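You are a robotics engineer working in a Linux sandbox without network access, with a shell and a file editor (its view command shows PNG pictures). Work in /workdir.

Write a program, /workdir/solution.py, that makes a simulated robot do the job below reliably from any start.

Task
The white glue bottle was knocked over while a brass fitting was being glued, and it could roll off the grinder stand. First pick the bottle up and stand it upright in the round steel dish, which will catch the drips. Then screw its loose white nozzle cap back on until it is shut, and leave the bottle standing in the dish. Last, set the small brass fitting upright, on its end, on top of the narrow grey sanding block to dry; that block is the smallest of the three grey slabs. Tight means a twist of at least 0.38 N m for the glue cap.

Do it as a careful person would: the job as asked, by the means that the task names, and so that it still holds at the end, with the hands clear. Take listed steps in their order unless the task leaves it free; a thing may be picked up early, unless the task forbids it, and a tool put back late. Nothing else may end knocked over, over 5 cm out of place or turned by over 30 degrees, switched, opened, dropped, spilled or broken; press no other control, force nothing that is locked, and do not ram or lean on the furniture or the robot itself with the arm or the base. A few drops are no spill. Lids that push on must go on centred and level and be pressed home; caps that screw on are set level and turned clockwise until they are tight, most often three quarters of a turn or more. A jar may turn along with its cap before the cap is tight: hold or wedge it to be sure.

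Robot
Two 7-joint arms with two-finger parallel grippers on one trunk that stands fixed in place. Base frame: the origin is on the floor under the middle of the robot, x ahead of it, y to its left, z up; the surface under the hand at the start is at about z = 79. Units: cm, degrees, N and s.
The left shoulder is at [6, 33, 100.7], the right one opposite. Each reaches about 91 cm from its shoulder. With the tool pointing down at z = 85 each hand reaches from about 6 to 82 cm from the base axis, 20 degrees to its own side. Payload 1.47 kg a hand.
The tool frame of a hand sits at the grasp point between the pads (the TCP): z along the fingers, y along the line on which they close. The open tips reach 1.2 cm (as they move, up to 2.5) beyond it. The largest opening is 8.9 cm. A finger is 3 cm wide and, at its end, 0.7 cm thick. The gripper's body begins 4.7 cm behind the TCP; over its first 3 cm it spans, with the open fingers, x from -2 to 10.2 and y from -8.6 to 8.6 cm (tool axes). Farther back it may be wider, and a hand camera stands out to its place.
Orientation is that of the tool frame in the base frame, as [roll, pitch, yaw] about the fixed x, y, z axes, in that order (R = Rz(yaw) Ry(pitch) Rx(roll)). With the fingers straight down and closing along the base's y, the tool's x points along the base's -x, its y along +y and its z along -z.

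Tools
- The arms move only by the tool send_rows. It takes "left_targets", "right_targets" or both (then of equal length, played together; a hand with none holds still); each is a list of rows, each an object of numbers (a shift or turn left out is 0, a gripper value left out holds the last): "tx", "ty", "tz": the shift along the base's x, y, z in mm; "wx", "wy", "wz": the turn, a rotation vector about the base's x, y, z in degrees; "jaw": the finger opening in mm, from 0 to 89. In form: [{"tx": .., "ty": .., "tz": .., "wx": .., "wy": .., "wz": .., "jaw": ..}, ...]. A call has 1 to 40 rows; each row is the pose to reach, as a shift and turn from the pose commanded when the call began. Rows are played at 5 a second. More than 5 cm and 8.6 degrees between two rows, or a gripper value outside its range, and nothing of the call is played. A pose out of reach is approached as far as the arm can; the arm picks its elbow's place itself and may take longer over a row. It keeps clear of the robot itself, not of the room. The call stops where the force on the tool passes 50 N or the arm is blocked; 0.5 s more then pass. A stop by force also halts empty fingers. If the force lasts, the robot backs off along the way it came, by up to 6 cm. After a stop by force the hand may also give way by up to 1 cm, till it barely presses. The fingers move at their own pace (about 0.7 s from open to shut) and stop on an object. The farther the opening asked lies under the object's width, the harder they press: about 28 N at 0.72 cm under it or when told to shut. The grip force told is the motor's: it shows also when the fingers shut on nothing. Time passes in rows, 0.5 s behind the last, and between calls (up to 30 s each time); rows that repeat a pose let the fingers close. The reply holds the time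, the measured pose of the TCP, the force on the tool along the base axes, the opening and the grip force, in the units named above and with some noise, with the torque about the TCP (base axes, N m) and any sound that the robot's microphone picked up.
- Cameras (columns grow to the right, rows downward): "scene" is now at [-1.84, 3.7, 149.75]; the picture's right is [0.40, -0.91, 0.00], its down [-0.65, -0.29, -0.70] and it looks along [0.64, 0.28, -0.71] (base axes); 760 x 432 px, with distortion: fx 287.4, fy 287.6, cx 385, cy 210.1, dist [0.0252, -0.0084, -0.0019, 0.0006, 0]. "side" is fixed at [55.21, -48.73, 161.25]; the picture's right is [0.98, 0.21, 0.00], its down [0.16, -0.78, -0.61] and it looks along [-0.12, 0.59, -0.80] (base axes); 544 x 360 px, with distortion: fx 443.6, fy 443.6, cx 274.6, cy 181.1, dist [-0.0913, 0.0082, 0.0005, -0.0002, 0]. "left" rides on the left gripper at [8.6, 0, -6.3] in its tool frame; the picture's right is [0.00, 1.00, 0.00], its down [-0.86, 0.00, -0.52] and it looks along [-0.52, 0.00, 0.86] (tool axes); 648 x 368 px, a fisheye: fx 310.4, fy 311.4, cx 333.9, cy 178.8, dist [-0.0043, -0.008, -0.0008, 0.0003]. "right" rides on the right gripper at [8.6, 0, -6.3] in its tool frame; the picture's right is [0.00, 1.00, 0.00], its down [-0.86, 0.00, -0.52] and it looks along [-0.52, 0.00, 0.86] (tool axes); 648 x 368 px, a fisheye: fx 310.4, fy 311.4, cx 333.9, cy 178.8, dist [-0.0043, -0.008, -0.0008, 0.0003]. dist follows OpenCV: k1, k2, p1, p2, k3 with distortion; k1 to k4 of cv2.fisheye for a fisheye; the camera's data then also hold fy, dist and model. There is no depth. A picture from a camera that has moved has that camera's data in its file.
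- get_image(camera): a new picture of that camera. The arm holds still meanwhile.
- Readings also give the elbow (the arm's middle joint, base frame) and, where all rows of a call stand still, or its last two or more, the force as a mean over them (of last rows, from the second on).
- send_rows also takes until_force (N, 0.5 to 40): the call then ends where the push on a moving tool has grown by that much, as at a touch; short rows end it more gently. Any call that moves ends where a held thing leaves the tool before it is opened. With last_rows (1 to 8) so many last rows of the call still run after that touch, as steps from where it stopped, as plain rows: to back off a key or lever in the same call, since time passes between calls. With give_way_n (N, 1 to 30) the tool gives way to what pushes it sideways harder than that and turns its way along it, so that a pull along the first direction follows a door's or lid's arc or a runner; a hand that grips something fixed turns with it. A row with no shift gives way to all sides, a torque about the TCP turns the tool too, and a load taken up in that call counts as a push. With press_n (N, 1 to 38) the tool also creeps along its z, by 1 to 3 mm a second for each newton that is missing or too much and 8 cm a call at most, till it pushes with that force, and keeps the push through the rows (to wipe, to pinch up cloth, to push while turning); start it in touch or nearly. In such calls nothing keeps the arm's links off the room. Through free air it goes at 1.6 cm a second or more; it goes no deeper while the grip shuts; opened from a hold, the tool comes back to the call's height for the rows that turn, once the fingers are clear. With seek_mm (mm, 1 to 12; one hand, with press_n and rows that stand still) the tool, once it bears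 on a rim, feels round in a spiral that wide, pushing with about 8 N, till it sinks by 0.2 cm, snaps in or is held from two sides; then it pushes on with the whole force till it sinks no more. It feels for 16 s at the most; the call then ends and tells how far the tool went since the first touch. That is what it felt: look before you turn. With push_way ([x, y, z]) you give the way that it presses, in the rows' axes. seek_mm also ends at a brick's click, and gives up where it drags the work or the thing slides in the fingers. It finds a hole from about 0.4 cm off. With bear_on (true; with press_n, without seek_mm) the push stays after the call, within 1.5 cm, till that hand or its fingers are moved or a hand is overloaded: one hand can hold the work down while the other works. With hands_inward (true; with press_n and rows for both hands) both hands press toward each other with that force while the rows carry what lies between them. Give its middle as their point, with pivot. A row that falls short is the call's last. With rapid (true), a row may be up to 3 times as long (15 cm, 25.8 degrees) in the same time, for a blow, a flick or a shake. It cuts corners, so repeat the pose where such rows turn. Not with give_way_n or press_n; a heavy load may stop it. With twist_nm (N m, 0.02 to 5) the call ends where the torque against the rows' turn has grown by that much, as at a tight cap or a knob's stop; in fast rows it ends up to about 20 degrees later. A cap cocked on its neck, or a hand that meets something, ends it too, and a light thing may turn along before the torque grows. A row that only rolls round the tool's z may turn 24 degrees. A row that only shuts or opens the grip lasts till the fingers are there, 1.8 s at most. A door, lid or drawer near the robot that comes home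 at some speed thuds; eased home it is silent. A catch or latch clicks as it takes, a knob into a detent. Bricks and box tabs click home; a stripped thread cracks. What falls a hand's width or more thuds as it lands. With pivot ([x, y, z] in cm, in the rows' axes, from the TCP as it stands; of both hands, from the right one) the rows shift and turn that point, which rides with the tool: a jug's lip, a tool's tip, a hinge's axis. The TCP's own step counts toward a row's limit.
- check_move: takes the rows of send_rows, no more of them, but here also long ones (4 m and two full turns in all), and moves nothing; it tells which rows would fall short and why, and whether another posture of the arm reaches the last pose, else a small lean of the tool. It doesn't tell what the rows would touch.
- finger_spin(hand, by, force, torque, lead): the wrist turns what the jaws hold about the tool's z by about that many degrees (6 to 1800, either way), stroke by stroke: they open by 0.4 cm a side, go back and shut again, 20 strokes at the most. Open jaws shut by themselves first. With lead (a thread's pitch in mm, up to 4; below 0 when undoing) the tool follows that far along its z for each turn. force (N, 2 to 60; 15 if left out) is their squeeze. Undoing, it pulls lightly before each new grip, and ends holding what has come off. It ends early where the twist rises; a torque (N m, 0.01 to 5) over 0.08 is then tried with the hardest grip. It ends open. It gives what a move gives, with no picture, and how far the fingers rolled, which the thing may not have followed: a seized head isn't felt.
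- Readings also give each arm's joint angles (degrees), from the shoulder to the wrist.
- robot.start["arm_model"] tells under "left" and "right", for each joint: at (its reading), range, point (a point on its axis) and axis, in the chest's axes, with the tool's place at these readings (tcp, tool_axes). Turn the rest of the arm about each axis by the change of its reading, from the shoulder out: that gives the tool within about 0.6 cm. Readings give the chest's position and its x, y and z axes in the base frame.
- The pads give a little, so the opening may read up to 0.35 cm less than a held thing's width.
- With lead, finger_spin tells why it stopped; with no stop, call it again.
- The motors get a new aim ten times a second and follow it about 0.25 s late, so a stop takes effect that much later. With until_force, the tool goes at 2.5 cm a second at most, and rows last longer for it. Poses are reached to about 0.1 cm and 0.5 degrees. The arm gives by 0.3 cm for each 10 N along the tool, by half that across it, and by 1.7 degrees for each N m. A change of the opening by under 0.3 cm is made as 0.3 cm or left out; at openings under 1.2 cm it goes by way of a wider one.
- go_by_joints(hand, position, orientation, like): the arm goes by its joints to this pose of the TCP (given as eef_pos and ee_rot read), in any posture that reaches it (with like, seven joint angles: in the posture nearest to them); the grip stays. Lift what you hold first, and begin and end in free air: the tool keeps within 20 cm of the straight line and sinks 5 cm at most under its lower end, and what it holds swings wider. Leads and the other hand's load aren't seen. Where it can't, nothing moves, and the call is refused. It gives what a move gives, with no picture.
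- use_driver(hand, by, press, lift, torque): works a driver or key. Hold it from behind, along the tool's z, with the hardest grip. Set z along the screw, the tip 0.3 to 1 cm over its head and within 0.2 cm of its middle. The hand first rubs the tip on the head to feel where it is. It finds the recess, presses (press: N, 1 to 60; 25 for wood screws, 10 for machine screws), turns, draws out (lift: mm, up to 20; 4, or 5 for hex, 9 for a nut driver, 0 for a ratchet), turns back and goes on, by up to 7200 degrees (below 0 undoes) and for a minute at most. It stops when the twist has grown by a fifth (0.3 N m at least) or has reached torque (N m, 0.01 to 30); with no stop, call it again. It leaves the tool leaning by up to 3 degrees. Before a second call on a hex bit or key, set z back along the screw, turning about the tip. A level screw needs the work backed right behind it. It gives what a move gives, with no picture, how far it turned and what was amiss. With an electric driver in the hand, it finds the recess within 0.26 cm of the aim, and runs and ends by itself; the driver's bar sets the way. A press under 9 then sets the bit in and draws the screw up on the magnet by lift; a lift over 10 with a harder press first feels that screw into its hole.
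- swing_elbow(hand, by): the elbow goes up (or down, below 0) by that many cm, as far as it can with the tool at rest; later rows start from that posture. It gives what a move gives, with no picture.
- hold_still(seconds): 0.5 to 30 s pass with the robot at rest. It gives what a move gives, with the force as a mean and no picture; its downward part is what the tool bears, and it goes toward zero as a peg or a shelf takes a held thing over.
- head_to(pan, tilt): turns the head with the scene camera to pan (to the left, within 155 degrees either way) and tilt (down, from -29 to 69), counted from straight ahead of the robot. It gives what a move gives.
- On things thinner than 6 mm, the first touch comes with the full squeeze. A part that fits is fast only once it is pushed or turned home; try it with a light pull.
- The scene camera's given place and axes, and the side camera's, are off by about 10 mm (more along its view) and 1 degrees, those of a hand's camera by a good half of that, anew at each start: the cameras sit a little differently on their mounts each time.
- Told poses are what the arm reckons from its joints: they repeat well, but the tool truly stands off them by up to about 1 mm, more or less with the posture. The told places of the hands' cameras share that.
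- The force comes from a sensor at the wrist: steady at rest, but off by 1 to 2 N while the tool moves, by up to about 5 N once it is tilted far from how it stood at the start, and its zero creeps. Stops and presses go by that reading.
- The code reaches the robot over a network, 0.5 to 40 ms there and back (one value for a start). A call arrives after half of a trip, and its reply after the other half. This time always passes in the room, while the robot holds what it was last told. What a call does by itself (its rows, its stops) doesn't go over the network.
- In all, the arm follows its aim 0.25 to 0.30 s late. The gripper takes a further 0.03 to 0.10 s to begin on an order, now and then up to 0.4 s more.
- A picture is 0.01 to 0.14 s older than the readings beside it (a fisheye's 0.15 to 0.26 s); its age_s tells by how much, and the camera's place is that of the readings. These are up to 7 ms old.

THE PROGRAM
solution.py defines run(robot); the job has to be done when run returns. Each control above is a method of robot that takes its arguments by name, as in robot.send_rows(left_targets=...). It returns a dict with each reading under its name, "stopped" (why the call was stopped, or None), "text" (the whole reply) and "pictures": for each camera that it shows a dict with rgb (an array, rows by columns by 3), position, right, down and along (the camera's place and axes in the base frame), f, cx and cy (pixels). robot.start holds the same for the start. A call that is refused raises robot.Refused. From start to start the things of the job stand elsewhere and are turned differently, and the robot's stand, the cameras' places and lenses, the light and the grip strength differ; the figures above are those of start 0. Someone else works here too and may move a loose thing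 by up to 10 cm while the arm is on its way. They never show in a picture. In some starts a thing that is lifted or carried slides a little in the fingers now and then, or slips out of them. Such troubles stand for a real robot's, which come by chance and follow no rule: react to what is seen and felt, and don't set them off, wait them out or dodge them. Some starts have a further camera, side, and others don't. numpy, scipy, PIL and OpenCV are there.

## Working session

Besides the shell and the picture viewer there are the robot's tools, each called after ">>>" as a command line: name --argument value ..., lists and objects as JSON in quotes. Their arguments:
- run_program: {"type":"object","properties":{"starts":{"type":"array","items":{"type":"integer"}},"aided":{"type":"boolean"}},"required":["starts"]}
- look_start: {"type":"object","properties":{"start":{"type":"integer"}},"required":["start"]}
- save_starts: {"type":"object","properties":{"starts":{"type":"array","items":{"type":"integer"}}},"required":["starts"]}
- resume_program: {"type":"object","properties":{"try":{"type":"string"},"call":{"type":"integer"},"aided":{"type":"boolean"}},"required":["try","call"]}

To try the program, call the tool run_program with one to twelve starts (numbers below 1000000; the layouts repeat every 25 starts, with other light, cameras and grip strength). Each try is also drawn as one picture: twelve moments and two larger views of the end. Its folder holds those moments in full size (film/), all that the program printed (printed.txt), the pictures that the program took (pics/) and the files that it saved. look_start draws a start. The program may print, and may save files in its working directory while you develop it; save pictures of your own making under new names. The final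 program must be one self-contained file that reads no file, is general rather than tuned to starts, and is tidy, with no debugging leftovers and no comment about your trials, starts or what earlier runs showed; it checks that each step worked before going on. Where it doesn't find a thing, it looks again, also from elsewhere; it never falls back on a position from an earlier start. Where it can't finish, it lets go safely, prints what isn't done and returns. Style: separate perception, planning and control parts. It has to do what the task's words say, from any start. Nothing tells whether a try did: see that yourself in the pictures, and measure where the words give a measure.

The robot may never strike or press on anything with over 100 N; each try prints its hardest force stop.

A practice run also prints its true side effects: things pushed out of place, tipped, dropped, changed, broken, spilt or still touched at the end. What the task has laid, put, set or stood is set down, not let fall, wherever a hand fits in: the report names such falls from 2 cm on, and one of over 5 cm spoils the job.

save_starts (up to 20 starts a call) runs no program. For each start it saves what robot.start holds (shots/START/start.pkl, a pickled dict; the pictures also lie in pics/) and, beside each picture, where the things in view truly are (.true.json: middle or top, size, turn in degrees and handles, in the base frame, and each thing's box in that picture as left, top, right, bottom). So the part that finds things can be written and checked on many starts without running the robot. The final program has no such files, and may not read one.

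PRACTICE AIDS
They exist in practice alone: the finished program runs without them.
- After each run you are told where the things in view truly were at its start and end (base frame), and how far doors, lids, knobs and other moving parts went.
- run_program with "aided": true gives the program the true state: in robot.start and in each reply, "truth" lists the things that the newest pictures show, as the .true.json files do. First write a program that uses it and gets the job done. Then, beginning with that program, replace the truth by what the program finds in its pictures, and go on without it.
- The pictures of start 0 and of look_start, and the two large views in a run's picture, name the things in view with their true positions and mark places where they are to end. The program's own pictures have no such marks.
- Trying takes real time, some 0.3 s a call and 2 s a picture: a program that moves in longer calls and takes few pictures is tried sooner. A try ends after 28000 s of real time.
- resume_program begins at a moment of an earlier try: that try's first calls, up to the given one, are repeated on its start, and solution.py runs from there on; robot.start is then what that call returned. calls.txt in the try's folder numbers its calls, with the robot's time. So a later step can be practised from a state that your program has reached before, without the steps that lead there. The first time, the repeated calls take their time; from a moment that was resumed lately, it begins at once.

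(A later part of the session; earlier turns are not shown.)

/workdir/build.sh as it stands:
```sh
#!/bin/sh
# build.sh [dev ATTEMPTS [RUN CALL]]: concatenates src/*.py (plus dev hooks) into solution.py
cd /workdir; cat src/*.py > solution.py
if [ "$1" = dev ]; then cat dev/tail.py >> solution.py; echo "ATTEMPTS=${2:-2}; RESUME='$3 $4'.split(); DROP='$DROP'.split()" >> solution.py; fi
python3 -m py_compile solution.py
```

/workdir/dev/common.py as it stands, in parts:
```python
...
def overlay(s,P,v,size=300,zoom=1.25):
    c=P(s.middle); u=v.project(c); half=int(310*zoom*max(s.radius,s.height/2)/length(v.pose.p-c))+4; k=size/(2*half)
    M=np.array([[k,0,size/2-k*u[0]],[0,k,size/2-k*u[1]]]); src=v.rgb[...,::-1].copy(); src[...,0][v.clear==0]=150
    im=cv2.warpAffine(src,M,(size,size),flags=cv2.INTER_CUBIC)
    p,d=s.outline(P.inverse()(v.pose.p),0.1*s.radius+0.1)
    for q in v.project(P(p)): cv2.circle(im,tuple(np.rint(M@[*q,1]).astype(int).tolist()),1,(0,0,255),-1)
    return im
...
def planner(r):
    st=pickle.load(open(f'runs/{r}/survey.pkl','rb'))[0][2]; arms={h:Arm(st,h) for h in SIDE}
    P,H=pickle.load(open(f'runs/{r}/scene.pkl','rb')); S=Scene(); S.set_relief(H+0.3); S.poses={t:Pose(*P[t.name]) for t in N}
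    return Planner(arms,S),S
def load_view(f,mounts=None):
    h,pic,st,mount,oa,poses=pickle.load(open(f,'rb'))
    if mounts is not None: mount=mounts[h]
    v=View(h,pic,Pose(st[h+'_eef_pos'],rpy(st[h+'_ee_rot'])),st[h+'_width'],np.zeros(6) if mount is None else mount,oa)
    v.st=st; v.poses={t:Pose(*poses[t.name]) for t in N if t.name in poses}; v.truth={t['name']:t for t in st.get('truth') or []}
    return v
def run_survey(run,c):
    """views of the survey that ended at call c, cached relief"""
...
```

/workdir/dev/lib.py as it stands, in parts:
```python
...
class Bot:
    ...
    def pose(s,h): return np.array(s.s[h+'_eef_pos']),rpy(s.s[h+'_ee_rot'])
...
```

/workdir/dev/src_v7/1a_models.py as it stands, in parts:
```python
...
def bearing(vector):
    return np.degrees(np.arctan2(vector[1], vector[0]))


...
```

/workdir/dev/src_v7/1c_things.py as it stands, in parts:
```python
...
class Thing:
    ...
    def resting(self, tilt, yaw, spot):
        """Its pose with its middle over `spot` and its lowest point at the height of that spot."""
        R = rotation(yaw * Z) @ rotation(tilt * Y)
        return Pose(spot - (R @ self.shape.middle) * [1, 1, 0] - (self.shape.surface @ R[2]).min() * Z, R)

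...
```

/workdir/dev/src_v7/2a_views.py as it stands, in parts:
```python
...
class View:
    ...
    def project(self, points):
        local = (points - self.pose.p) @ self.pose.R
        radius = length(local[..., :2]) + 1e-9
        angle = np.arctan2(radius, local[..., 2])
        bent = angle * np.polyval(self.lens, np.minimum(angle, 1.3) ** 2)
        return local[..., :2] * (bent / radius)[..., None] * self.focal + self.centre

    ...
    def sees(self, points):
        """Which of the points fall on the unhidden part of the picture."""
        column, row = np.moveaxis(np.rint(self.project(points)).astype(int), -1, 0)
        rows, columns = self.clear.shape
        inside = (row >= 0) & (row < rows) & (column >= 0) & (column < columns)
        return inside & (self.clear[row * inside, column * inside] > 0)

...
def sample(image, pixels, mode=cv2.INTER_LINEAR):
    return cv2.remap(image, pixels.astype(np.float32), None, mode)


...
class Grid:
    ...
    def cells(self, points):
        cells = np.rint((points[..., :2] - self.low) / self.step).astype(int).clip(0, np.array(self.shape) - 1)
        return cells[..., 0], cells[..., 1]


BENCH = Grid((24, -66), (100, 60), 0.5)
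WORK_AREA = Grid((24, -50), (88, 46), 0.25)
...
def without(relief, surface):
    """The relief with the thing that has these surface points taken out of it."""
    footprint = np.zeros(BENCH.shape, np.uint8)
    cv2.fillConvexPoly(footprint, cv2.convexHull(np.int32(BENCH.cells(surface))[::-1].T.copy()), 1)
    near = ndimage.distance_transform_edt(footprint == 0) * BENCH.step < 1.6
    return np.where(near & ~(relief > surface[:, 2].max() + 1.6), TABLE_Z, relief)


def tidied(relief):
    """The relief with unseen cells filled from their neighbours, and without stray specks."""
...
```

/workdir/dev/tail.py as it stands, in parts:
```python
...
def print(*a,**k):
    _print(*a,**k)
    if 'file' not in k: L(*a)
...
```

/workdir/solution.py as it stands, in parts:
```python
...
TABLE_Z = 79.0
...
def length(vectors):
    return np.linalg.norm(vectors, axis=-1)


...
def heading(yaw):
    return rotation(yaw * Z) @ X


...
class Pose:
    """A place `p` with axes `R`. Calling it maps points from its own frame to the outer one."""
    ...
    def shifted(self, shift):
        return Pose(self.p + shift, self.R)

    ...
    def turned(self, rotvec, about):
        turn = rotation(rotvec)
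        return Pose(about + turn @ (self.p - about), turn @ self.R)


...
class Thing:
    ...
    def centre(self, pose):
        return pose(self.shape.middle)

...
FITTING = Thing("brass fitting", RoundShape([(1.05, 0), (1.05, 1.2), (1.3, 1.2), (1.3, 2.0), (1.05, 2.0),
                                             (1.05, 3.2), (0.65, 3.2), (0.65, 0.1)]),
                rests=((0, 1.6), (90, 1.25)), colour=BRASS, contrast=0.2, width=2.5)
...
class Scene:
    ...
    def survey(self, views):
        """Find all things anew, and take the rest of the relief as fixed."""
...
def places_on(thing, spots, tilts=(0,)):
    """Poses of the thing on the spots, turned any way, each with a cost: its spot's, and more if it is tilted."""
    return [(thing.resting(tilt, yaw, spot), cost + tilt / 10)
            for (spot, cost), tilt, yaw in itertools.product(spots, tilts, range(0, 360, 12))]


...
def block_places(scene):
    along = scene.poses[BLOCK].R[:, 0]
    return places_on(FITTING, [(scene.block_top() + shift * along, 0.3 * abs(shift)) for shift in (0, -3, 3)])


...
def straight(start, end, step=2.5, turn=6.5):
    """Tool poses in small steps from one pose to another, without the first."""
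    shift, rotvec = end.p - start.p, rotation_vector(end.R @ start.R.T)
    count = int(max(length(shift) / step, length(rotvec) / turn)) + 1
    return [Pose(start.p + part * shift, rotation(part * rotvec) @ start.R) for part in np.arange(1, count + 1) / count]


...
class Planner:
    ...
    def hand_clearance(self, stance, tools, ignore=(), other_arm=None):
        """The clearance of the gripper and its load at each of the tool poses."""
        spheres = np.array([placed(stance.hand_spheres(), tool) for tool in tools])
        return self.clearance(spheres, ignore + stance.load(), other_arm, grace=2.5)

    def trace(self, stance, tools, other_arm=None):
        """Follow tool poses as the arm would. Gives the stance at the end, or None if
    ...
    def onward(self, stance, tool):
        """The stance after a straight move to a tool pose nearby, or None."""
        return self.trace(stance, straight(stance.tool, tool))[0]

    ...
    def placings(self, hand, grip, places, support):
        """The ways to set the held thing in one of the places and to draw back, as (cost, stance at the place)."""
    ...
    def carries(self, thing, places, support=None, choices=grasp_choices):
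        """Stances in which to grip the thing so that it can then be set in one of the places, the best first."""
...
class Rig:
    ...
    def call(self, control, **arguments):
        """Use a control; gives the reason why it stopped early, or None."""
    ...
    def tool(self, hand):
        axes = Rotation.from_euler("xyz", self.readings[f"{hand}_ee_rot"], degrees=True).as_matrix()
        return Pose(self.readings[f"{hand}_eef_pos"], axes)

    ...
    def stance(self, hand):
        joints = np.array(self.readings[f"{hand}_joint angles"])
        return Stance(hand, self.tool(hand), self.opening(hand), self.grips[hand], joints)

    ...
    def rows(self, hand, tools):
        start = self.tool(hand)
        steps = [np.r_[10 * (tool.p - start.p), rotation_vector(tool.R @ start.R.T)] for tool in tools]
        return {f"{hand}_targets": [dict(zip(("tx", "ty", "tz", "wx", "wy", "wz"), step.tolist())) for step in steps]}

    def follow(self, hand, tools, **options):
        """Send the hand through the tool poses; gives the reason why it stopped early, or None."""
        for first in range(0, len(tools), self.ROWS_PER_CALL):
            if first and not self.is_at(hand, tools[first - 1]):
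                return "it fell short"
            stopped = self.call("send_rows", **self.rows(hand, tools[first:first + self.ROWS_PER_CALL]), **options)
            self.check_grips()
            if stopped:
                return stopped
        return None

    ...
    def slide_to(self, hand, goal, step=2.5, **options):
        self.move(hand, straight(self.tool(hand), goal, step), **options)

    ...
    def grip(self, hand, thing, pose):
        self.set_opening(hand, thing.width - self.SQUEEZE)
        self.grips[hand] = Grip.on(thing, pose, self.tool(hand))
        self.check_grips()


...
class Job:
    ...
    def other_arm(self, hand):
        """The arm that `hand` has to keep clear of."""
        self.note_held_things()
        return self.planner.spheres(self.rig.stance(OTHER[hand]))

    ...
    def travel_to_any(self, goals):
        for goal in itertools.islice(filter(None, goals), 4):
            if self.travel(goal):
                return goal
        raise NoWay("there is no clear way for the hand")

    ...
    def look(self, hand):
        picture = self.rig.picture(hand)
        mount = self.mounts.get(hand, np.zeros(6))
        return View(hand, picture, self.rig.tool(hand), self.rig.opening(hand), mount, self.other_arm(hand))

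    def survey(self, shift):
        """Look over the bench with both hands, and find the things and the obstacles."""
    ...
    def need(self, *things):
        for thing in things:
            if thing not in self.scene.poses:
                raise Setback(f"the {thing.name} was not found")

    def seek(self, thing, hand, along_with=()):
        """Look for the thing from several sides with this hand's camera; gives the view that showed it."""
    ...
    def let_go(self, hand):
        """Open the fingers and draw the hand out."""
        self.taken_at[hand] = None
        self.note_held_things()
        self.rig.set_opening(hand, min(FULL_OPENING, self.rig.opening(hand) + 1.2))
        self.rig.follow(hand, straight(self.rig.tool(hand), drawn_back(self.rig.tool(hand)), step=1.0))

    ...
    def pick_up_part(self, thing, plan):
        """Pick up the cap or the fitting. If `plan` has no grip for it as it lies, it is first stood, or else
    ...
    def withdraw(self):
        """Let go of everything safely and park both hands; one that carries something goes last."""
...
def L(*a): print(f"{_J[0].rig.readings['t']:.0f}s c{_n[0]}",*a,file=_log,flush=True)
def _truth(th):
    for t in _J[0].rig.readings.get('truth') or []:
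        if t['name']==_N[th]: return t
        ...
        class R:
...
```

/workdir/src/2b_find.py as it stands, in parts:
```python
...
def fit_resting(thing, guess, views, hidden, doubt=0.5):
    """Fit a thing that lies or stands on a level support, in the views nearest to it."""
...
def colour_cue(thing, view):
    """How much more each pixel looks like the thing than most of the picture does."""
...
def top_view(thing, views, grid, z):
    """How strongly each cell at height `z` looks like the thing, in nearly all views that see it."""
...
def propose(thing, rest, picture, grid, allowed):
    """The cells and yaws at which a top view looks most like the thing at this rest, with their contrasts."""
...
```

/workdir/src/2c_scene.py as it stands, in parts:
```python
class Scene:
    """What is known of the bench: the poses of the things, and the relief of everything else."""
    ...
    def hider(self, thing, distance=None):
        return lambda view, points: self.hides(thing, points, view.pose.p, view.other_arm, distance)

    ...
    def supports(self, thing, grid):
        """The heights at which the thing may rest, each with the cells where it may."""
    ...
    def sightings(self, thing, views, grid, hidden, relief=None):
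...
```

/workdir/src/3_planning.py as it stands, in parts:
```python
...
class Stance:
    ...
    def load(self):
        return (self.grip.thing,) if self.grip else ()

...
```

```bash
cd /workdir; cat > dev/drops.py <<'E'


# ---- practice experiment: drop the fitting again and again, score the guess of its top ----
def _drops(j):
    d=np.random.default_rng(int(_os.getcwd().split('start')[-1])); t0=_tm.time(); before=None; S=j.scene
    spot=np.r_[FITTING.centre(S.poses[FITTING])[:2],TABLE_Z]; spot[0]=max(43,spot[0]-7); spot[1]-=2
    for k in range(14):
        if _tm.time()-t0>4300: break
        try:
            hand=j.pick_up_part(FITTING,lambda:j.planner.carries(FITTING,block_places(S)))
            h=d.uniform(4,9); pl=j.planner.placings(hand,j.rig.grips[hand],places_on(FITTING,[(spot,0)]),None)
            j.travel_to_any(j.planner.onward(st,st.tool.shifted(h*Z)) for _,st in pl)
            j.look(hand); now=_truth(FITTING)['tilt']>90
            if before is not None: L('RESULT',note,'KEPT' if now==before else 'FLIPPED')
            before=now; st=j.rig.stance(hand); t=st.tool; oa=j.other_arm(hand); grip=st.grip
            for _ in range(100):
                v=d.uniform(0,2.6)*heading(d.uniform(0,360)); tilt=d.uniform(-35,35)
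                mid=t.turned(tilt*t.R[:,1],FITTING.centre(t@grip.pose)); tools=[mid.shifted(i*v) for i in range(-3,2)]
                path=straight(t,tools[0])+tools[1:]; end,cl=j.planner.trace(st,path,oa)
                if end and min(cl.min(),j.planner.hand_clearance(replace(st,opening=4.5),path,(),oa).min())>1.5: break
            else: v,tilt,tools=0*Z,0,[t]*5
            j.rig.slide_to(hand,tools[0]); rows=j.rig.rows(hand,tools[1:])
            rows[hand+'_targets'][2]['jaw']=45.; j.rig.grips[hand]=None; j.rig.call('send_rows',**rows)
            c=FITTING.centre(tools[3]@grip.pose); S.poses[FITTING]=Pose(c-1.6*Z); j.let_go(hand)
            S.poses[FITTING]=Pose(np.r_[c[:2],TABLE_Z]); j.seek(FITTING,hand); P=S.poses[FITTING]; e=(FITTING.centre(P)-c)*(X+Y)
            note=f"h{h:.1f} v{5*length(v):.0f} tilt{abs(tilt):.0f} -> tilt{P.tilt:.0f} dist{length(e):.1f} along{e@P.axis:.1f}"; L('DROP',note)
        except Setback as e:
            L('exp setback',e); before=None; j.withdraw(); j.survey(np.zeros(3)); j.need(FITTING)
    j.withdraw(); Job.left_to_do=lambda s:[]
Job.stand_fitting=_drops
E
./build.sh dev 2; cat dev/drops.py >> solution.py; python3 -m py_compile solution.py
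```

```text
(no output)
```

>>> run_program --starts '[5,13,4,7]' --aided true

```text
start 5: the program ran to its end; ended at 2138 s after 1456 calls; force stops 0; side effects: brass nipple tipped; picture: runs/043_start5/film.png
truly, at the start (base frame, cm): wood glue bottle middle [39.3, 10.1, 82.6], turned -90.0 degrees; steel parts dish middle [53.3, -8.0, 81.1], turned -95.0 degrees; brass fitting middle [50.0, 6.0, 80.6], turned -90.0 degrees; grey sanding block middle [73.2, 1.6, 84.0], turned -145.0 degrees; fittings box middle [60.2, 16.6, 89.0], turned -57.0 degrees; eye shield middle [62.0, -18.4, 106.1], turned to 0.0 degrees (shut 100.0, open 0.0); tool rest middle [53.6, -18.5, 88.0], slid to 0.0 (shut 0.0, open 2.2); tool rest clamp knob middle [52.7, -22.1, 87.1], turned to 180.0 degrees (shut 0.0, open 180.0); glue cap middle [40.0, -10.0, 81.1], turned -90.0 degrees; concrete paver middle [57.4, 33.7, 81.5], turned -57.0 degrees; clear fittings pack middle [66.1, 16.1, 86.8], turned -57.0 degrees; belt roller middle [37.9, -40.3, 87.9], turned to 0.0 degrees (shut 0.0, open 360.0); grey lapping stone middle [63.5, 37.7, 85.5], turned -31.0 degrees; grinding wheel middle [64.2, -18.7, 89.7], turned to 0.0 degrees (shut 0.0, open 360.0); grinder switch middle [55.7, -29.5, 82.1], turned to -14.0 degrees (shut -14.0, open 14.0); wide pine packer middle [73.2, 1.8, 80.5], turned -145.0 degrees
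truly, at the end (base frame, cm): wood glue bottle middle [53.7, -7.7, 88.7], turned 165.0 degrees; steel parts dish middle [53.3, -8.0, 81.1], turned -95.0 degrees; brass fitting middle [39.0, -1.3, 80.2], turned -156.0 degrees; grey sanding block middle [73.2, 1.6, 84.0], turned -145.0 degrees; belt roller middle [37.9, -40.3, 87.9], turned to 0.0 degrees (shut 0.0, open 360.0); tool rest clamp knob middle [52.7, -22.1, 87.1], turned to 180.0 degrees (shut 0.0, open 180.0); quench pot middle [42.0, -60.0, 83.5], turned -90.0 degrees; tool rest middle [53.6, -18.5, 88.0], slid to 0.0 (shut 0.0, open 2.2); eye shield middle [62.0, -18.4, 106.1], turned to 0.0 degrees (shut 100.0, open 0.0); rusty steel wedge middle [51.5, 64.0, 90.7], turned -12.0 degrees; glue cap middle [53.7, -7.7, 99.2], turned 39.0 degrees
truly, parts that move: eye shield turns from 100 (shut) to 0 (open) degrees: 0 at the start, 0 to 0 on the way, 0 at the end; tool rest slides from 0 (shut) to 22 (open) mm: 0 at the start, 0 to 0 on the way, 0 at the end; tool rest clamp knob turns from 0 (shut) to 180 (open) degrees: 180 at the start, 180 to 180 on the way, 180 at the end; belt roller turns from 0 (shut) to 360 (open) degrees: 0 at the start, 0 to 0 on the way, 0 at the end; grinding wheel turns from 0 (shut) to 360 (open) degrees: 0 at the start, 0 to 0 on the way, 0 at the end; grinder switch turns from -14 (shut) to 14 (open) degrees: -14 at the start, -14 to -14 on the way, -14 at the end
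done: stand the glue bottle in the dish
cap tightened to 0.55 N m
done: screw the cap on
done: stand the brass fitting on the block

start 13: the program ran to its end; ended at 2106 s after 1404 calls; force stops 0; side effects: brass nipple tipped; picture: runs/043_start13/film.png
truly, at the start (base frame, cm): wood glue bottle middle [39.3, 15.1, 82.6], turned -90.0 degrees; steel parts dish middle [50.5, -5.1, 81.1], turned -9.0 degrees; brass fitting middle [50.0, 11.0, 80.6], turned -90.0 degrees; grey sanding block middle [73.1, 6.7, 84.0], turned -145.0 degrees; eye shield middle [62.0, -13.4, 106.1], turned to 0.0 degrees (shut 100.0, open 0.0); tool rest middle [53.6, -13.5, 88.0], slid to 0.0 (shut 0.0, open 2.2); tool rest clamp knob middle [52.7, -17.1, 87.1], turned to 180.0 degrees (shut 0.0, open 180.0); grinding wheel middle [64.2, -13.7, 89.7], turned to 0.0 degrees (shut 0.0, open 360.0); glue cap middle [40.0, -5.0, 81.1], turned -90.0 degrees; grinder switch middle [55.7, -24.5, 82.1], turned to -14.0 degrees (shut -14.0, open 14.0); belt roller middle [37.9, -35.3, 87.9], turned to 0.0 degrees (shut 0.0, open 360.0); fittings box middle [60.2, 21.6, 89.0], turned -57.0 degrees; concrete paver middle [57.4, 38.7, 81.5], turned -57.0 degrees; clear fittings pack middle [66.1, 21.1, 86.8], turned -57.0 degrees; grey lapping stone middle [63.5, 42.7, 85.5], turned -31.0 degrees; orange rag middle [77.4, -5.2, 83.1], its own corners [[68.6, -0.3, 79.5], [67.3, -9.6, 79.2], [88.5, -13.3, 80.3], [87.2, 7.6, 81.0]], 49% lying open
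truly, at the end (base frame, cm): wood glue bottle middle [50.0, -5.3, 88.7], turned 129.0 degrees; steel parts dish middle [50.5, -5.1, 81.1], turned -9.0 degrees; brass fitting middle [45.2, 6.5, 80.2], turned 131.0 degrees; grey sanding block middle [73.1, 6.7, 84.0], turned -145.0 degrees; belt roller middle [37.9, -35.3, 87.9], turned to 0.0 degrees (shut 0.0, open 360.0); quench pot middle [42.0, -55.0, 83.5], turned -90.0 degrees; tool rest clamp knob middle [52.7, -17.1, 87.1], turned to 180.0 degrees (shut 0.0, open 180.0); glue cap middle [50.0, -5.3, 99.2], turned -4.0 degrees
truly, parts that move: eye shield turns from 100 (shut) to 0 (open) degrees: 0 at the start, 0 to 0 on the way, 0 at the end; tool rest slides from 0 (shut) to 22 (open) mm: 0 at the start, 0 to 0 on the way, 0 at the end; tool rest clamp knob turns from 0 (shut) to 180 (open) degrees: 180 at the start, 180 to 180 on the way, 180 at the end; grinding wheel turns from 0 (shut) to 360 (open) degrees: 0 at the start, 0 to 0 on the way, 0 at the end; grinder switch turns from -14 (shut) to 14 (open) degrees: -14 at the start, -14 to -14 on the way, -14 at the end; belt roller turns from 0 (shut) to 360 (open) degrees: 0 at the start, 0 to 0 on the way, 0 at the end
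done: stand the glue bottle in the dish
cap tightened to 0.52 N m
done: screw the cap on
done: stand the brass fitting on the block

start 4: the program crashed; ended at 1129 s after 755 calls; force stops 0; side effects: brass nipple tipped; picture: runs/043_start4/film.png
truly, at the start (base frame, cm): wood glue bottle middle [44.3, 15.1, 82.6], turned -90.0 degrees; steel parts dish middle [55.4, -4.6, 81.1], turned -76.0 degrees; brass fitting middle [55.0, 11.0, 80.6], turned -90.0 degrees; grey sanding block middle [78.1, 6.7, 84.0], turned -145.0 degrees; eye shield middle [67.0, -13.4, 106.1], turned to 0.0 degrees (shut 100.0, open 0.0); tool rest middle [58.6, -13.5, 88.0], slid to 0.0 (shut 0.0, open 2.2); glue cap middle [45.0, -5.0, 81.1], turned -90.0 degrees; tool rest clamp knob middle [57.7, -17.1, 87.1], turned to 180.0 degrees (shut 0.0, open 180.0); fittings box middle [65.2, 21.6, 89.0], turned -57.0 degrees; belt roller middle [42.9, -35.3, 87.9], turned to 0.0 degrees (shut 0.0, open 360.0); grinding wheel middle [69.2, -13.7, 89.7], turned to 0.0 degrees (shut 0.0, open 360.0); concrete paver middle [62.4, 38.7, 81.5], turned -57.0 degrees; grinder switch middle [60.7, -24.5, 82.1], turned to -14.0 degrees (shut -14.0, open 14.0); clear fittings pack middle [71.1, 21.1, 86.8], turned -57.0 degrees; grey lapping stone middle [68.5, 42.7, 85.5], turned -31.0 degrees
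truly, at the end (base frame, cm): wood glue bottle middle [55.6, -4.5, 88.7], turned 142.0 degrees; steel parts dish middle [55.4, -4.6, 81.1], turned -76.0 degrees; brass fitting middle [48.3, 4.1, 80.2], turned -24.0 degrees; grey sanding block middle [78.1, 6.7, 84.0], turned -145.0 degrees; glue cap middle [55.6, -4.5, 99.2], turned -35.0 degrees; eye shield middle [67.0, -13.4, 106.1], turned to 0.0 degrees (shut 100.0, open 0.0); tool rest middle [58.6, -13.5, 88.0], slid to 0.0 (shut 0.0, open 2.2); tool rest clamp knob middle [57.7, -17.1, 87.1], turned to 180.0 degrees (shut 0.0, open 180.0); belt roller middle [42.9, -35.3, 87.9], turned to 0.0 degrees (shut 0.0, open 360.0); grinding wheel middle [69.2, -13.7, 89.7], turned to 0.0 degrees (shut 0.0, open 360.0); grinder switch middle [60.7, -24.5, 82.1], turned to -14.0 degrees (shut -14.0, open 14.0)
truly, parts that move: eye shield turns from 100 (shut) to 0 (open) degrees: 0 at the start, 0 to 0 on the way, 0 at the end; tool rest slides from 0 (shut) to 22 (open) mm: 0 at the start, 0 to 0 on the way, 0 at the end; tool rest clamp knob turns from 0 (shut) to 180 (open) degrees: 180 at the start, 180 to 180 on the way, 180 at the end; belt roller turns from 0 (shut) to 360 (open) degrees: 0 at the start, 0 to 0 on the way, 0 at the end; grinding wheel turns from 0 (shut) to 360 (open) degrees: 0 at the start, 0 to 0 on the way, 0 at the end; grinder switch turns from -14 (shut) to 14 (open) degrees: -14 at the start, -14 to -14 on the way, -14 at the end
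done: stand the glue bottle in the dish
cap tightened to 0.51 N m
done: screw the cap on
setback: the brass fitting was not found
Traceback (most recent call last):
  File "solution.py", line 1924, in run
    try: _J[0].run()
         ~~~~~~~~~^^
  File "solution.py", line 1784, in run
    step()
    ~~~~^^
  File "solution.py", line 1933, in _drops
    spot=np.r_[FITTING.centre(S.poses[FITTING])[:2],TABLE_Z]; spot[0]=max(43,spot[0]-7); spot[1]-=2
                              ~~~~~~~^^^^^^^^^
KeyError: Thing(name='brass fitting', shape=<<run_path>.RoundShape object at 0x7f93abd8ee90>, rests=((0, 1.6), (90, 1.25)), colour=(-1, 2, -1), contrast=0.2, width=2.5)

start 7: the program crashed; ended at 1299 s after 821 calls; force stops 0; side effects: brass nipple tipped; brass nipple on the floor; brass nipple was dropped, not set down; picture: runs/043_start7/film.png
truly, at the start (base frame, cm): wood glue bottle middle [39.3, 15.1, 82.6], turned -90.0 degrees; steel parts dish middle [52.9, -2.9, 81.1], turned -78.0 degrees; brass fitting middle [50.0, 11.0, 80.6], turned -90.0 degrees; grey sanding block middle [73.1, 6.7, 84.0], turned -145.0 degrees; eye shield middle [62.0, -13.4, 106.1], turned to 0.0 degrees (shut 100.0, open 0.0); fittings box middle [60.2, 21.6, 89.0], turned -57.0 degrees; tool rest middle [53.6, -13.5, 88.0], slid to 0.0 (shut 0.0, open 2.2); tool rest clamp knob middle [52.7, -17.1, 87.1], turned to 180.0 degrees (shut 0.0, open 180.0); concrete paver middle [57.4, 38.7, 81.5], turned -57.0 degrees; glue cap middle [40.0, -5.0, 81.1], turned -90.0 degrees; grey lapping stone middle [63.5, 42.7, 85.5], turned -31.0 degrees; clear fittings pack middle [66.1, 21.1, 86.8], turned -57.0 degrees; grinding wheel middle [64.2, -13.7, 89.7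], turned to 0.0 degrees (shut 0.0, open 360.0); belt roller middle [37.9, -35.3, 87.9], turned to 0.0 degrees (shut 0.0, open 360.0); grinder switch middle [55.7, -24.5, 82.1], turned to -14.0 degrees (shut -14.0, open 14.0); rusty steel wedge middle [51.5, 69.0, 90.7], turned -12.0 degrees
truly, at the end (base frame, cm): wood glue bottle middle [53.0, -2.8, 88.7], turned 164.0 degrees; steel parts dish middle [52.9, -2.9, 81.1], turned -78.0 degrees; brass fitting middle [31.0, -3.2, 1.2], turned 104.0 degrees; grey sanding block middle [73.1, 6.7, 84.0], turned -145.0 degrees; glue cap middle [53.0, -2.8, 99.2], turned 33.0 degrees; eye shield middle [62.0, -13.4, 106.1], turned to 0.0 degrees (shut 100.0, open 0.0); tool rest middle [53.6, -13.5, 88.0], slid to 0.0 (shut 0.0, open 2.2); tool rest clamp knob middle [52.7, -17.1, 87.1], turned to 180.0 degrees (shut 0.0, open 180.0); grinding wheel middle [64.2, -13.7, 89.7], turned to 0.0 degrees (shut 0.0, open 360.0); belt roller middle [37.9, -35.3, 87.9], turned to 0.0 degrees (shut 0.0, open 360.0); grinder switch middle [55.7, -24.5, 82.1], turned to -14.0 degrees (shut -14.0, open 14.0); fittings box middle [60.2, 21.6, 89.0], turned -57.0 degrees
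truly, parts that move: eye shield turns from 100 (shut) to 0 (open) degrees: 0 at the start, 0 to 0 on the way, 0 at the end; tool rest slides from 0 (shut) to 22 (open) mm: 0 at the start, 0 to 0 on the way, 0 at the end; tool rest clamp knob turns from 0 (shut) to 180 (open) degrees: 180 at the start, 180 to 180 on the way, 180 at the end; grinding wheel turns from 0 (shut) to 360 (open) degrees: 0 at the start, 0 to 0 on the way, 0 at the end; belt roller turns from 0 (shut) to 360 (open) degrees: 0 at the start, 0 to 0 on the way, 0 at the end; grinder switch turns from -14 (shut) to 14 (open) degrees: -14 at the start, -14 to -14 on the way, -14 at the end
done: stand the glue bottle in the dish
cap tightened to 0.55 N m
done: screw the cap on
setback: the brass fitting was not found
Traceback (most recent call last):
  File "solution.py", line 1924, in run
    try: _J[0].run()
         ~~~~~~~~~^^
  File "solution.py", line 1784, in run
    step()
    ~~~~^^
  File "solution.py", line 1933, in _drops
    spot=np.r_[FITTING.centre(S.poses[FITTING])[:2],TABLE_Z]; spot[0]=max(43,spot[0]-7); spot[1]-=2
                              ~~~~~~~^^^^^^^^^
KeyError: Thing(name='brass fitting', shape=<<run_path>.RoundShape object at 0x7f070cd8ae90>, rests=((0, 1.6), (90, 1.25)), colour=(-1, 2, -1), contrast=0.2, width=2.5)
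```

```bash
cd /workdir; ./build.sh; for r in 5 13 4 7; do echo == $r; grep -E "RESULT|exp setback|MISSED" runs/043_start$r/log.txt | cut -d' ' -f2- | cut -c1-150; done; tail -12 runs/043_start4/log.txt | head -0; grep -n -B14 "MISSED" runs/043_start4/log.txt | cut -c1-170 | tail -18
```

```text
== 5
c246 exp setback there is no clear way for the hand
c341 exp setback there is no clear way for the hand
c435 exp setback there is no clear way for the hand
c529 exp setback there is no clear way for the hand
c623 exp setback there is no clear way for the hand
c717 exp setback there is no clear way for the hand
c811 exp setback there is no clear way for the hand
c905 exp setback there is no clear way for the hand
c999 exp setback there is no clear way for the hand
c1093 exp setback there is no clear way for the hand
c1187 exp setback there is no clear way for the hand
c1281 exp setback there is no clear way for the hand
c1375 exp setback there is no clear way for the hand
== 13
c246 RESULT h8.3 v11 tilt17 -> tilt0 dist2.2 along0.0 KEPT
c270 exp setback there is no clear way for the hand
c366 exp setback there is no clear way for the hand
c461 exp setback there is no clear way for the hand
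c556 exp setback there is no clear way for the hand
c651 exp setback there is no clear way for the hand
c747 exp setback there is no clear way for the hand
c843 exp setback there is no clear way for the hand
c939 exp setback there is no clear way for the hand
c1034 exp setback there is no clear way for the hand
c1130 exp setback there is no clear way for the hand
c1226 exp setback there is no clear way for the hand
c1322 exp setback there is no clear way for the hand
== 4
c233 exp setback there is no clear way for the hand
c328 exp setback there is no clear way for the hand
c422 exp setback there is no clear way for the hand
c516 exp setback there is no clear way for the hand
c610 exp setback there is no clear way for the hand
c685 MISSED brass fitting [48.3, 4.1, 80.2] 90
c755 MISSED brass fitting [48.3, 4.1, 80.2] 90
== 7
c254 exp setback there is no clear way for the hand
c349 exp setback there is no clear way for the hand
c443 exp setback there is no clear way for the hand
c537 exp setback there is no clear way for the hand
c677 exp setback the brass fitting is not in the right hand
c751 MISSED brass fitting [31.0, -3.2, 1.2] 90
c821 MISSED brass fitting [31.0, -3.2, 1.2] 90
64-757s c500 survey 63s lock [78.1  6.6 83.6] 0 ttle [55.7 -4.5 88.9] 0 dish [55.5 -4.6 81.1] 0  cap [55.7 -4.5 99.1] 0 ting [44.2  2.2 80.3] 90
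65-803s c508 travel left [43.7  1.2 90.9] yaw-116 lean-48 17s True [ 41  28  21  98 -46  92 140] off 2
66-804s c510 find brass fitting left True [0.84, 0.84] err [0.07 0.04 0.12] tilt 90.0/90 true [44.1, 2.1, 80.2]
67-811s c514 still brass fitting True [0.68, 0.43] err [0.07 0.04 0.12] tilt 90.0/90 true [44.1, 2.1, 80.2]
68-814s c516 exp setback there is no clear way for the hand
69-815s c517 travel left [43.7  1.2 86. ] yaw-117 lean-48 2s True [ 42  32  19 100 -48  87 144] off 0
70-822s c520 stop stopped in ro the force on the tool change [('left', [43.74, 1.21, 81.95], [1.7, -1.2, 2.5])]
71-900s c594 survey 59s lock [78.   6.6 83.6] 0 ttle [55.7 -4.5 89. ] 0 dish [55.5 -4.6 81.1] 0  cap [55.7 -4.5 99.1] 0 ting [44.2  2.2 80.3] 90
72-945s c602 travel left [43.8  1.2 90.9] yaw-117 lean-48 10s True [ 42  28  20  98 -46  91 140] off 3
73-946s c604 find brass fitting left True [0.89, 0.83] err [0.07 0.01 0.1 ] tilt 90.0/90 true [44.2, 2.1, 80.2]
74-952s c608 still brass fitting True [0.67, 0.55] err [0.07 0.01 0.1 ] tilt 90.0/90 true [44.2, 2.1, 80.2]
75-956s c610 exp setback there is no clear way for the hand
76-957s c611 stop stopped (left the held thing left the tool []
77-1032s c685 survey 65s lock [78.1  6.6 83.6] 0 ttle [55.7 -4.5 89. ] 0 dish [55.5 -4.6 81.1] 0  cap [55.7 -4.5 99.1] 0
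78:1032s c685 MISSED brass fitting [48.3, 4.1, 80.2] 90
79-1032s c685 setback: the brass fitting was not found
80-1129s c755 survey 63s lock [78.1  6.5 83.6] 0 ttle [55.7 -4.5 89. ] 0 dish [55.5 -4.6 81.1] 0  cap [55.7 -4.5 99.1] 0
81:1129s c755 MISSED brass fitting [48.3, 4.1, 80.2] 90
```

```bash
cd /workdir; cat > /tmp/m.py <<'E'
exec(open('/workdir/dev/common.py').read())
V,H,T=run_survey('043_start4',685); M,P,R=pickle.load(open('runs/043_start4/scene685.pkl','rb'))
S=Scene(); S.poses={t:Pose(*P[t.name]) for t in N if t.name in P}; rel=H
for t,p in S.poses.items(): rel=without(rel,p(t.shape.surface))
S.relief=tidied(rel); hidden=S.hider(FITTING,S.distance_to_things)
t=T['brass fitting']; print(t['centre'],t['yaw']); Q=FITTING.resting(90,t['yaw']+90,np.r_[t['centre'][:2],TABLE_Z])
print('relief there',S.relief[BENCH.cells(Q(FITTING.shape.middle))])
s=fit_resting(FITTING,Q,V,hidden); print('true fit',s.merit,FITTING.centre(s.pose))
for s in S.sightings(FITTING,V,WORK_AREA,hidden): print(round(s.merit,2),FITTING.centre(s.pose),s.pose.tilt)
pic=top_view(FITTING,V,WORK_AREA,TABLE_Z+1.25); al=next(S.supports(FITTING,WORK_AREA))[1]
print([(WORK_AREA.xy[c],y,round(float(k),2)) for c,y,k in propose(FITTING,FITTING.rests[1],pic,WORK_AREA,al)])
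c=FITTING.centre(Q); print('cue',[(round(float(sample(colour_cue(FITTING,v),v.project(c)[None,None])[0,0]),2),int(v.sees(c[None])[0])) for v in V])
ims=[overlay(FITTING.shape,Q,v,150,3) for v in V]
top=cv2.resize(np.clip(128+pic*200,0,255).astype(np.uint8)[::-1,::-1],(600,600)); top=cv2.cvtColor(top,cv2.COLOR_GRAY2BGR)
cv2.imwrite('/tmp/a.png',np.hstack([np.vstack([np.hstack(ims[i:i+5]) for i in range(0,20,5)]),top]))
E
python3 /tmp/m.py; sed -n 1,76p src/2b_find.py
```

```text
[48.3, 4.1, 80.2] -24.0
relief there 81.07011602823803
true fit 0.4639175257731959 [48.34  3.86 80.3 ]
0.23 [47.75  4.   80.6 ] 0.0
0.09 [ 60.7  -30.42  80.6 ] 0.0
0.44 [47.92  4.46 80.3 ] 90.0
0.47 [47.62  4.81 80.3 ] 90.0
[(array([48.25,  4.  ]), np.int64(210), 0.18)]
cue [(0.4, 1), (0.39, 1), (0.45, 1), (0.46, 1), (0.0, 0), (0.0, 0), (0.0, 0), (0.0, 0), (0.49, 1), (0.41, 1), (0.39, 1), (0.37, 1), (0.29, 1), (0.4, 1), (0.0, 0), (0.0, 0), (0.0, 0), (0.0, 0), (0.43, 1), (0.42, 1)]
@dataclass
class Sighting:
    """A fitted pose, and how well the pictures bear it out (about 0.3 by chance, 1 at best)."""
    pose: Pose
    merit: float


def scan_edges(shape, pose, views, frame, reach, hidden):
    """Edge strength across the projected outline, every half pixel up to `reach` pixels to each side;
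    by how many pixels each outline point moves for a shift or turn about the axes of `frame`;
    and the number of outline points, seen or not."""
    offsets = np.arange(-reach - 0.5, reach + 0.75, 0.5)[:, None]
    strengths, gains, total = [np.zeros((0, len(offsets) - 2))], [np.zeros((0, 6))], 0
    for view in views:
        eye = pose.inverse()(view.pose.p)
        points, directions = shape.outline(eye, max(0.04 * shape.radius, length(eye - shape.middle) / 70))
        points, directions = pose(points), directions @ pose.R.T
        seen = view.sees(points) & ~hidden(view, points)
        if not seen.any():
            continue
        total += len(points)
        points, directions = points[seen], directions[seen]
        pixels = view.project(points)
        slopes = np.stack([100 * (view.project(points + 0.01 * axis) - pixels) for axis in (X, Y, Z)], -1)
        along = unit(np.einsum("nij,nj->ni", slopes, directions))
        across = along[:, ::-1] * [1, -1]
        lines = sum(sample(view.smooth, (pixels + step * along)[:, None] + offsets * across[:, None])
                    for step in (-1.5, 0, 1.5)) / 3
        strengths.append(length(lines[:, 2:] - lines[:, :-2]) / (lines.mean((1, 2))[:, None] + 30))
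        pull = np.einsum("ni,nij->nj", across, slopes)
        gains.append(np.c_[pull @ frame, np.radians(np.cross(points - pose(shape.middle), pull)) @ frame])
    return np.vstack(strengths), np.vstack(gains), total


def fit_outline(shape, guess, views, doubt, hidden, frame=np.eye(3)):
    """Fit the shape's outline to the edges in the views.
    `doubt` says how far the guess may be off: three shifts and three turns, in the axes of `frame`."""
    doubt = np.array(doubt, float)

    def moved(change):
        shift, turn = frame @ (change * doubt)[:3], frame @ (change * doubt)[3:]
        return guess.turned(turn, guess(shape.middle)).shifted(shift)

    change, trials = np.zeros(6), np.random.default_rng(0).normal(size=(700, 6))
    trials[0] = 0
    for spread, blur, reach in ((1.0, 4.0, 40), (0.35, 2.0, 16), (0.12, 1.0, 8)):
        strength, gain, _ = scan_edges(shape, moved(change), views, frame, reach, hidden)
        if len(gain) < 12:
            return Sighting(guess, 0.0)
        evidence = ndimage.gaussian_filter1d(strength / (strength + 0.08), 2 * blur, axis=1)
        index = np.rint(2 * (reach + (spread * trials * doubt) @ gain.T)).astype(int).clip(0, 4 * reach)
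        change = change + spread * trials[evidence[np.arange(len(gain)), index].sum(1).argmax()]

    for window in (2.5, 1.5, 1.0, 1.0):
        strength, gain, total = scan_edges(shape, moved(change), views, frame, 6, hidden)
        if len(gain) < 12:
            return Sighting(guess, 0.0)
        left, level, right = strength[:, :-2], strength[:, 1:-1], strength[:, 2:]
        offsets = np.arange(-5.5, 5.75, 0.5) + 0.25 * (right - left) / (2 * level - left - right).clip(1e-6)
        weights = ((level >= left) & (level > right)) * level / (level + 0.08) / (1 + (offsets / window) ** 2) ** 2
        best = (np.arange(len(gain)), weights.argmax(1))
        weight, miss, gain = weights[best], offsets[best].clip(-6, 6), gain * doubt
        change = change + np.linalg.solve(gain.T * weight @ gain + np.eye(6), gain.T @ (weight * miss) - change)
    hits = (np.abs(miss) < 1.2) & (level[best] > 0.03) & (level[best] >= 0.7 * strength[:, 7:-7].max(1))
    return Sighting(moved(change), hits.sum() / max(len(hits), 0.3 * total))


def bore_shows(pose, views):
    """Whether the fitting's dark bore is seen where its upper end should be."""
    ring = np.array([heading(yaw) for yaw in range(0, 360, 30)])
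    points = pose(FITTING.shape.height * Z + np.array([0.25 * ring, 0.85 * ring]))
    tones = [np.median(sample(view.smooth, view.project(points))[..., 0], 1)
             for view in views if view.sees(points[0, 0])]
    return bool(tones) and np.median([bore / (rim + 1) for bore, rim in tones]) < 0.6
```

View /tmp/a.png

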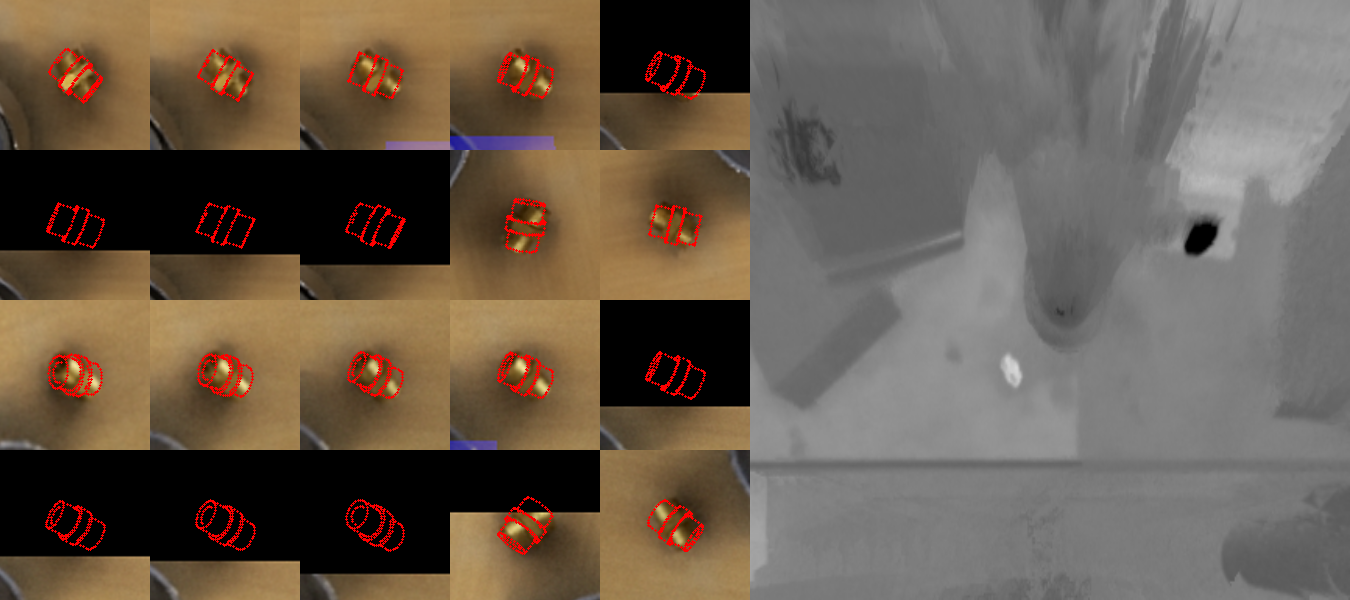

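```bash
cd /workdir; cat > /tmp/m2.py <<'E'
exec(open('/workdir/dev/common.py').read())
seen=set(); rows=[]
for f in sorted(glob.glob('/workdir/runs/*/scene???.pkl'),reverse=True):
    run=f.split('/')[-2]; c=int(f[-7:-4]); d=f'/workdir/runs/{run}/'
    try:
        M,P,H=pickle.load(open(f,'rb'))
        prev=max([0]+[int(g[-7:-4]) for g in glob.glob(d+'scene???.pkl') if int(g[-7:-4])<c])
        fs=[g for g in sorted(glob.glob(d+'v???.pkl')) if prev<int(g[-7:-4])<=c]
        T={}
        for g in fs[-20:]: T.update({t['name']:t for t in pickle.load(open(g,'rb'))[2].get('truth') or []})
        t=T.get('brass fitting'); key=(run,t and tuple(np.round(t['centre'])))
        if not T or key in seen or (t and t['tilt']==0 and prev==0 and len(seen)%3): seen.add(key); continue
        seen.add(key)
        V=[load_view(g,M) for g in fs[-20:]]; V=[v for v in V if v.st[v.hand+'_width']<1]
    except Exception as e: continue
    if len(V)<8: continue
    S=Scene(); S.poses={k:Pose(*P[k.name]) for k in N if k.name in P and k is not FITTING}; S.relief=np.maximum(H+0.3,TABLE_Z)
    ss=list(S.sightings(FITTING,V,WORK_AREA,S.hider(FITTING,S.distance_to_things)))
    near=lambda s:t is not None and length(FITTING.centre(s.pose)-t['centre'])<1.6
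    tr=max([s for s in ss if near(s)],key=lambda s:s.merit,default=None); fa=max([s for s in ss if not near(s)],key=lambda s:s.merit,default=None)
    print(run,c,t and t['tilt'],'true',tr and (round(float(tr.merit),2),round(tr.pose.tilt)),'false',fa and (round(float(fa.merit),2),FITTING.centre(fa.pose).round().tolist()),flush=True)
E
OMP_NUM_THREADS=1 timeout 570 python3 /tmp/m2.py > /tmp/m2.txt 2>&1; wc -l /tmp/m2.txt; grep -v " 0 true" /tmp/m2.txt | cut -c1-110; echo standing; grep " 0 true" /tmp/m2.txt | sed 's/.*true (\([0-9.]*\), \([0-9]*\)) false (\?\([0-9.N]*\).*/\1\/\2\/\3/' | tr '\n' ' '
```

```text
59 /tmp/m2.txt
043_start7 821 90 true None false None
043_start7 615 90 true (0.74, 90) false None
043_start5 983 90 true (0.8, 90) false (0.09, [57.0, -36.0, 81.0])
043_start4 755 90 true (0.5, 90) false None
043_start4 594 90 true (0.73, 90) false None
043_start13 922 90 true (0.34, 90) false (0.08, [57.0, -31.0, 81.0])
043_start13 444 90 true (0.37, 90) false None
043_start13 349 90 true (0.4, 90) false (0.08, [57.0, -31.0, 81.0])
042_start5 286 90 true (0.78, 90) false None
035_start15 458 90 true (0.69, 90) false (0.09, [51.0, -32.0, 81.0])
023_start1 294 180 true (0.74, 0) false None
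021_start17 417 90 true (0.64, 90) false (0.09, [56.0, -32.0, 81.0])
018_start3 395 90 true (0.67, 90) false None
017_start9 558 180 true (0.72, 0) false None
017_start24 550 90 true None false None
017_start24 459 90 true (0.51, 90) false (0.1, [57.0, -31.0, 81.0])
017_start24 357 90 true (0.65, 90) false None
017_start19 542 90 true (0.75, 90) false None
017_start1 535 90 true (0.54, 90) false None
017_start1 448 90 true (0.64, 90) false None
017_start1 358 90 true (0.58, 90) false None
016_start19 332 90 true (0.66, 90) false None
standing
0.7/0/N 0.65/0/N 0.68/0/N 0.68/0/N 0.67/0/0.09 0.7/0/N 0.64/0/N 0.7/0/0.35 0.65/0/0.13 0.65/0/N 0.73/0/0.13 0.7/0/0.1 0.69/0/0.11 0.68/0/0.08 0.67/0/0.18 0.76/0/N 0.8/0/N 0.75/0/0.08 0.67/0/0.2 0.7/0/0.08 0.74/0/0.13 0.7/0/N 0.67/0/N 0.7/0/N 0.73/0/0.11 0.68/0/N 0.64/0/N 0.73/0/N 0.77/0/0.12 0.64/0/N 0.76/0/N 0.73/0/0.08 0.71/0/N 0.73/0/0.1 0.76/0/N 0.71/0/0.02 0.68/0/N 
```

```bash
cd /workdir; cat > /tmp/m3.py <<'E'
exec(open('/workdir/dev/common.py').read())
CASES=[('043_start13',349),('043_start13',444),('043_start13',922),('043_start4',685),('043_start4',755),('017_start24',459),('017_start1',535),('017_start1',358),('021_start17',417),('043_start7',615)]
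for run,c in CASES:
    d=f'/workdir/runs/{run}/'; M,P,H=pickle.load(open(d+f'scene{c:03d}.pkl','rb'))
    fs=[g for g in sorted(glob.glob(d+'v*.pkl'),key=lambda s:int(s.split('/v')[-1][:-4])) if int(g.split('/v')[-1][:-4])<=c][-20:]
    V=[load_view(g,M) for g in fs]; T={}
    for v in V: T.update(v.truth)
    V=[v for v in V if v.st[v.hand+'_width']<1]; t=T['brass fitting']
    S=Scene(); S.poses={k:Pose(*P[k.name]) for k in N if k.name in P and k is not FITTING}; S.relief=np.maximum(H+0.3,TABLE_Z); hid=S.hider(FITTING,S.distance_to_things)
    pic=top_view(FITTING,V,WORK_AREA,TABLE_Z+1.25); al=next(S.supports(FITTING,WORK_AREA))[1]
    cell,yaw,con=propose(FITTING,FITTING.rests[1],pic,WORK_AREA,al)[0]; ty=t['yaw']+90; w=lambda a:round((a-ty+90)%180-90)
    out=[]
    for turn in (0,45,90,135):
        s=fit_resting(FITTING,FITTING.resting(90,yaw+turn,np.r_[WORK_AREA.xy[cell],TABLE_Z]),V,hid); out.append(f"{s.merit:.2f}/{w(bearing(s.pose.axis))}/{length(FITTING.centre(s.pose)-t['centre']):.1f}")
    s=fit_resting(FITTING,FITTING.resting(90,ty,np.r_[t['centre'][:2],TABLE_Z]),V,hid,0.12)
    print(run,c,f"contrast {con:.2f} yawerr {w(yaw)} truefit {s.merit:.2f} |",*out,flush=True)
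E
python3 /tmp/m3.py
```

```text
043_start13 349 contrast 0.17 yawerr -18 truefit 0.67 | 0.46/-59/0.2 0.43/81/0.5 0.50/-86/0.7 0.50/-86/0.7
043_start13 444 contrast 0.17 yawerr -17 truefit 0.67 | 0.42/-61/1.0 0.41/69/0.2 0.51/-85/0.7 0.53/-84/0.7
043_start13 922 contrast 0.17 yawerr -13 truefit 0.60 | 0.40/-60/0.2 0.46/69/0.3 0.55/-83/0.7 0.54/-83/0.7
043_start4 685 contrast 0.18 yawerr -36 truefit 0.44 | 0.49/-56/0.5 0.48/45/0.2 0.52/66/0.6 0.60/67/0.6
043_start4 755 contrast 0.18 yawerr -36 truefit 0.43 | 0.56/-35/0.1 0.43/3/0.6 0.47/48/0.2 0.48/65/0.6
017_start24 459 contrast 0.19 yawerr -49 truefit 0.76 | 0.53/-35/0.2 0.74/0/0.2 0.51/55/0.6 0.51/90/0.7
017_start1 535 contrast 0.23 yawerr 13 truefit 0.46 | 0.54/-44/1.0 0.48/-58/0.8 0.45/-65/1.5 0.53/-58/0.9
017_start1 358 contrast 0.17 yawerr -5 truefit 0.63 | 0.66/3/0.2 0.51/78/0.5 0.52/86/0.8 0.54/-84/0.7
021_start17 417 contrast 0.20 yawerr 28 truefit 0.68 | 0.55/9/0.3 0.42/47/1.1 0.45/-20/0.8 0.70/-3/0.3
043_start7 615 contrast 0.18 yawerr -3 truefit 0.81 | 0.81/1/0.1 0.40/78/0.6 0.52/81/0.7 0.50/-79/0.6
```

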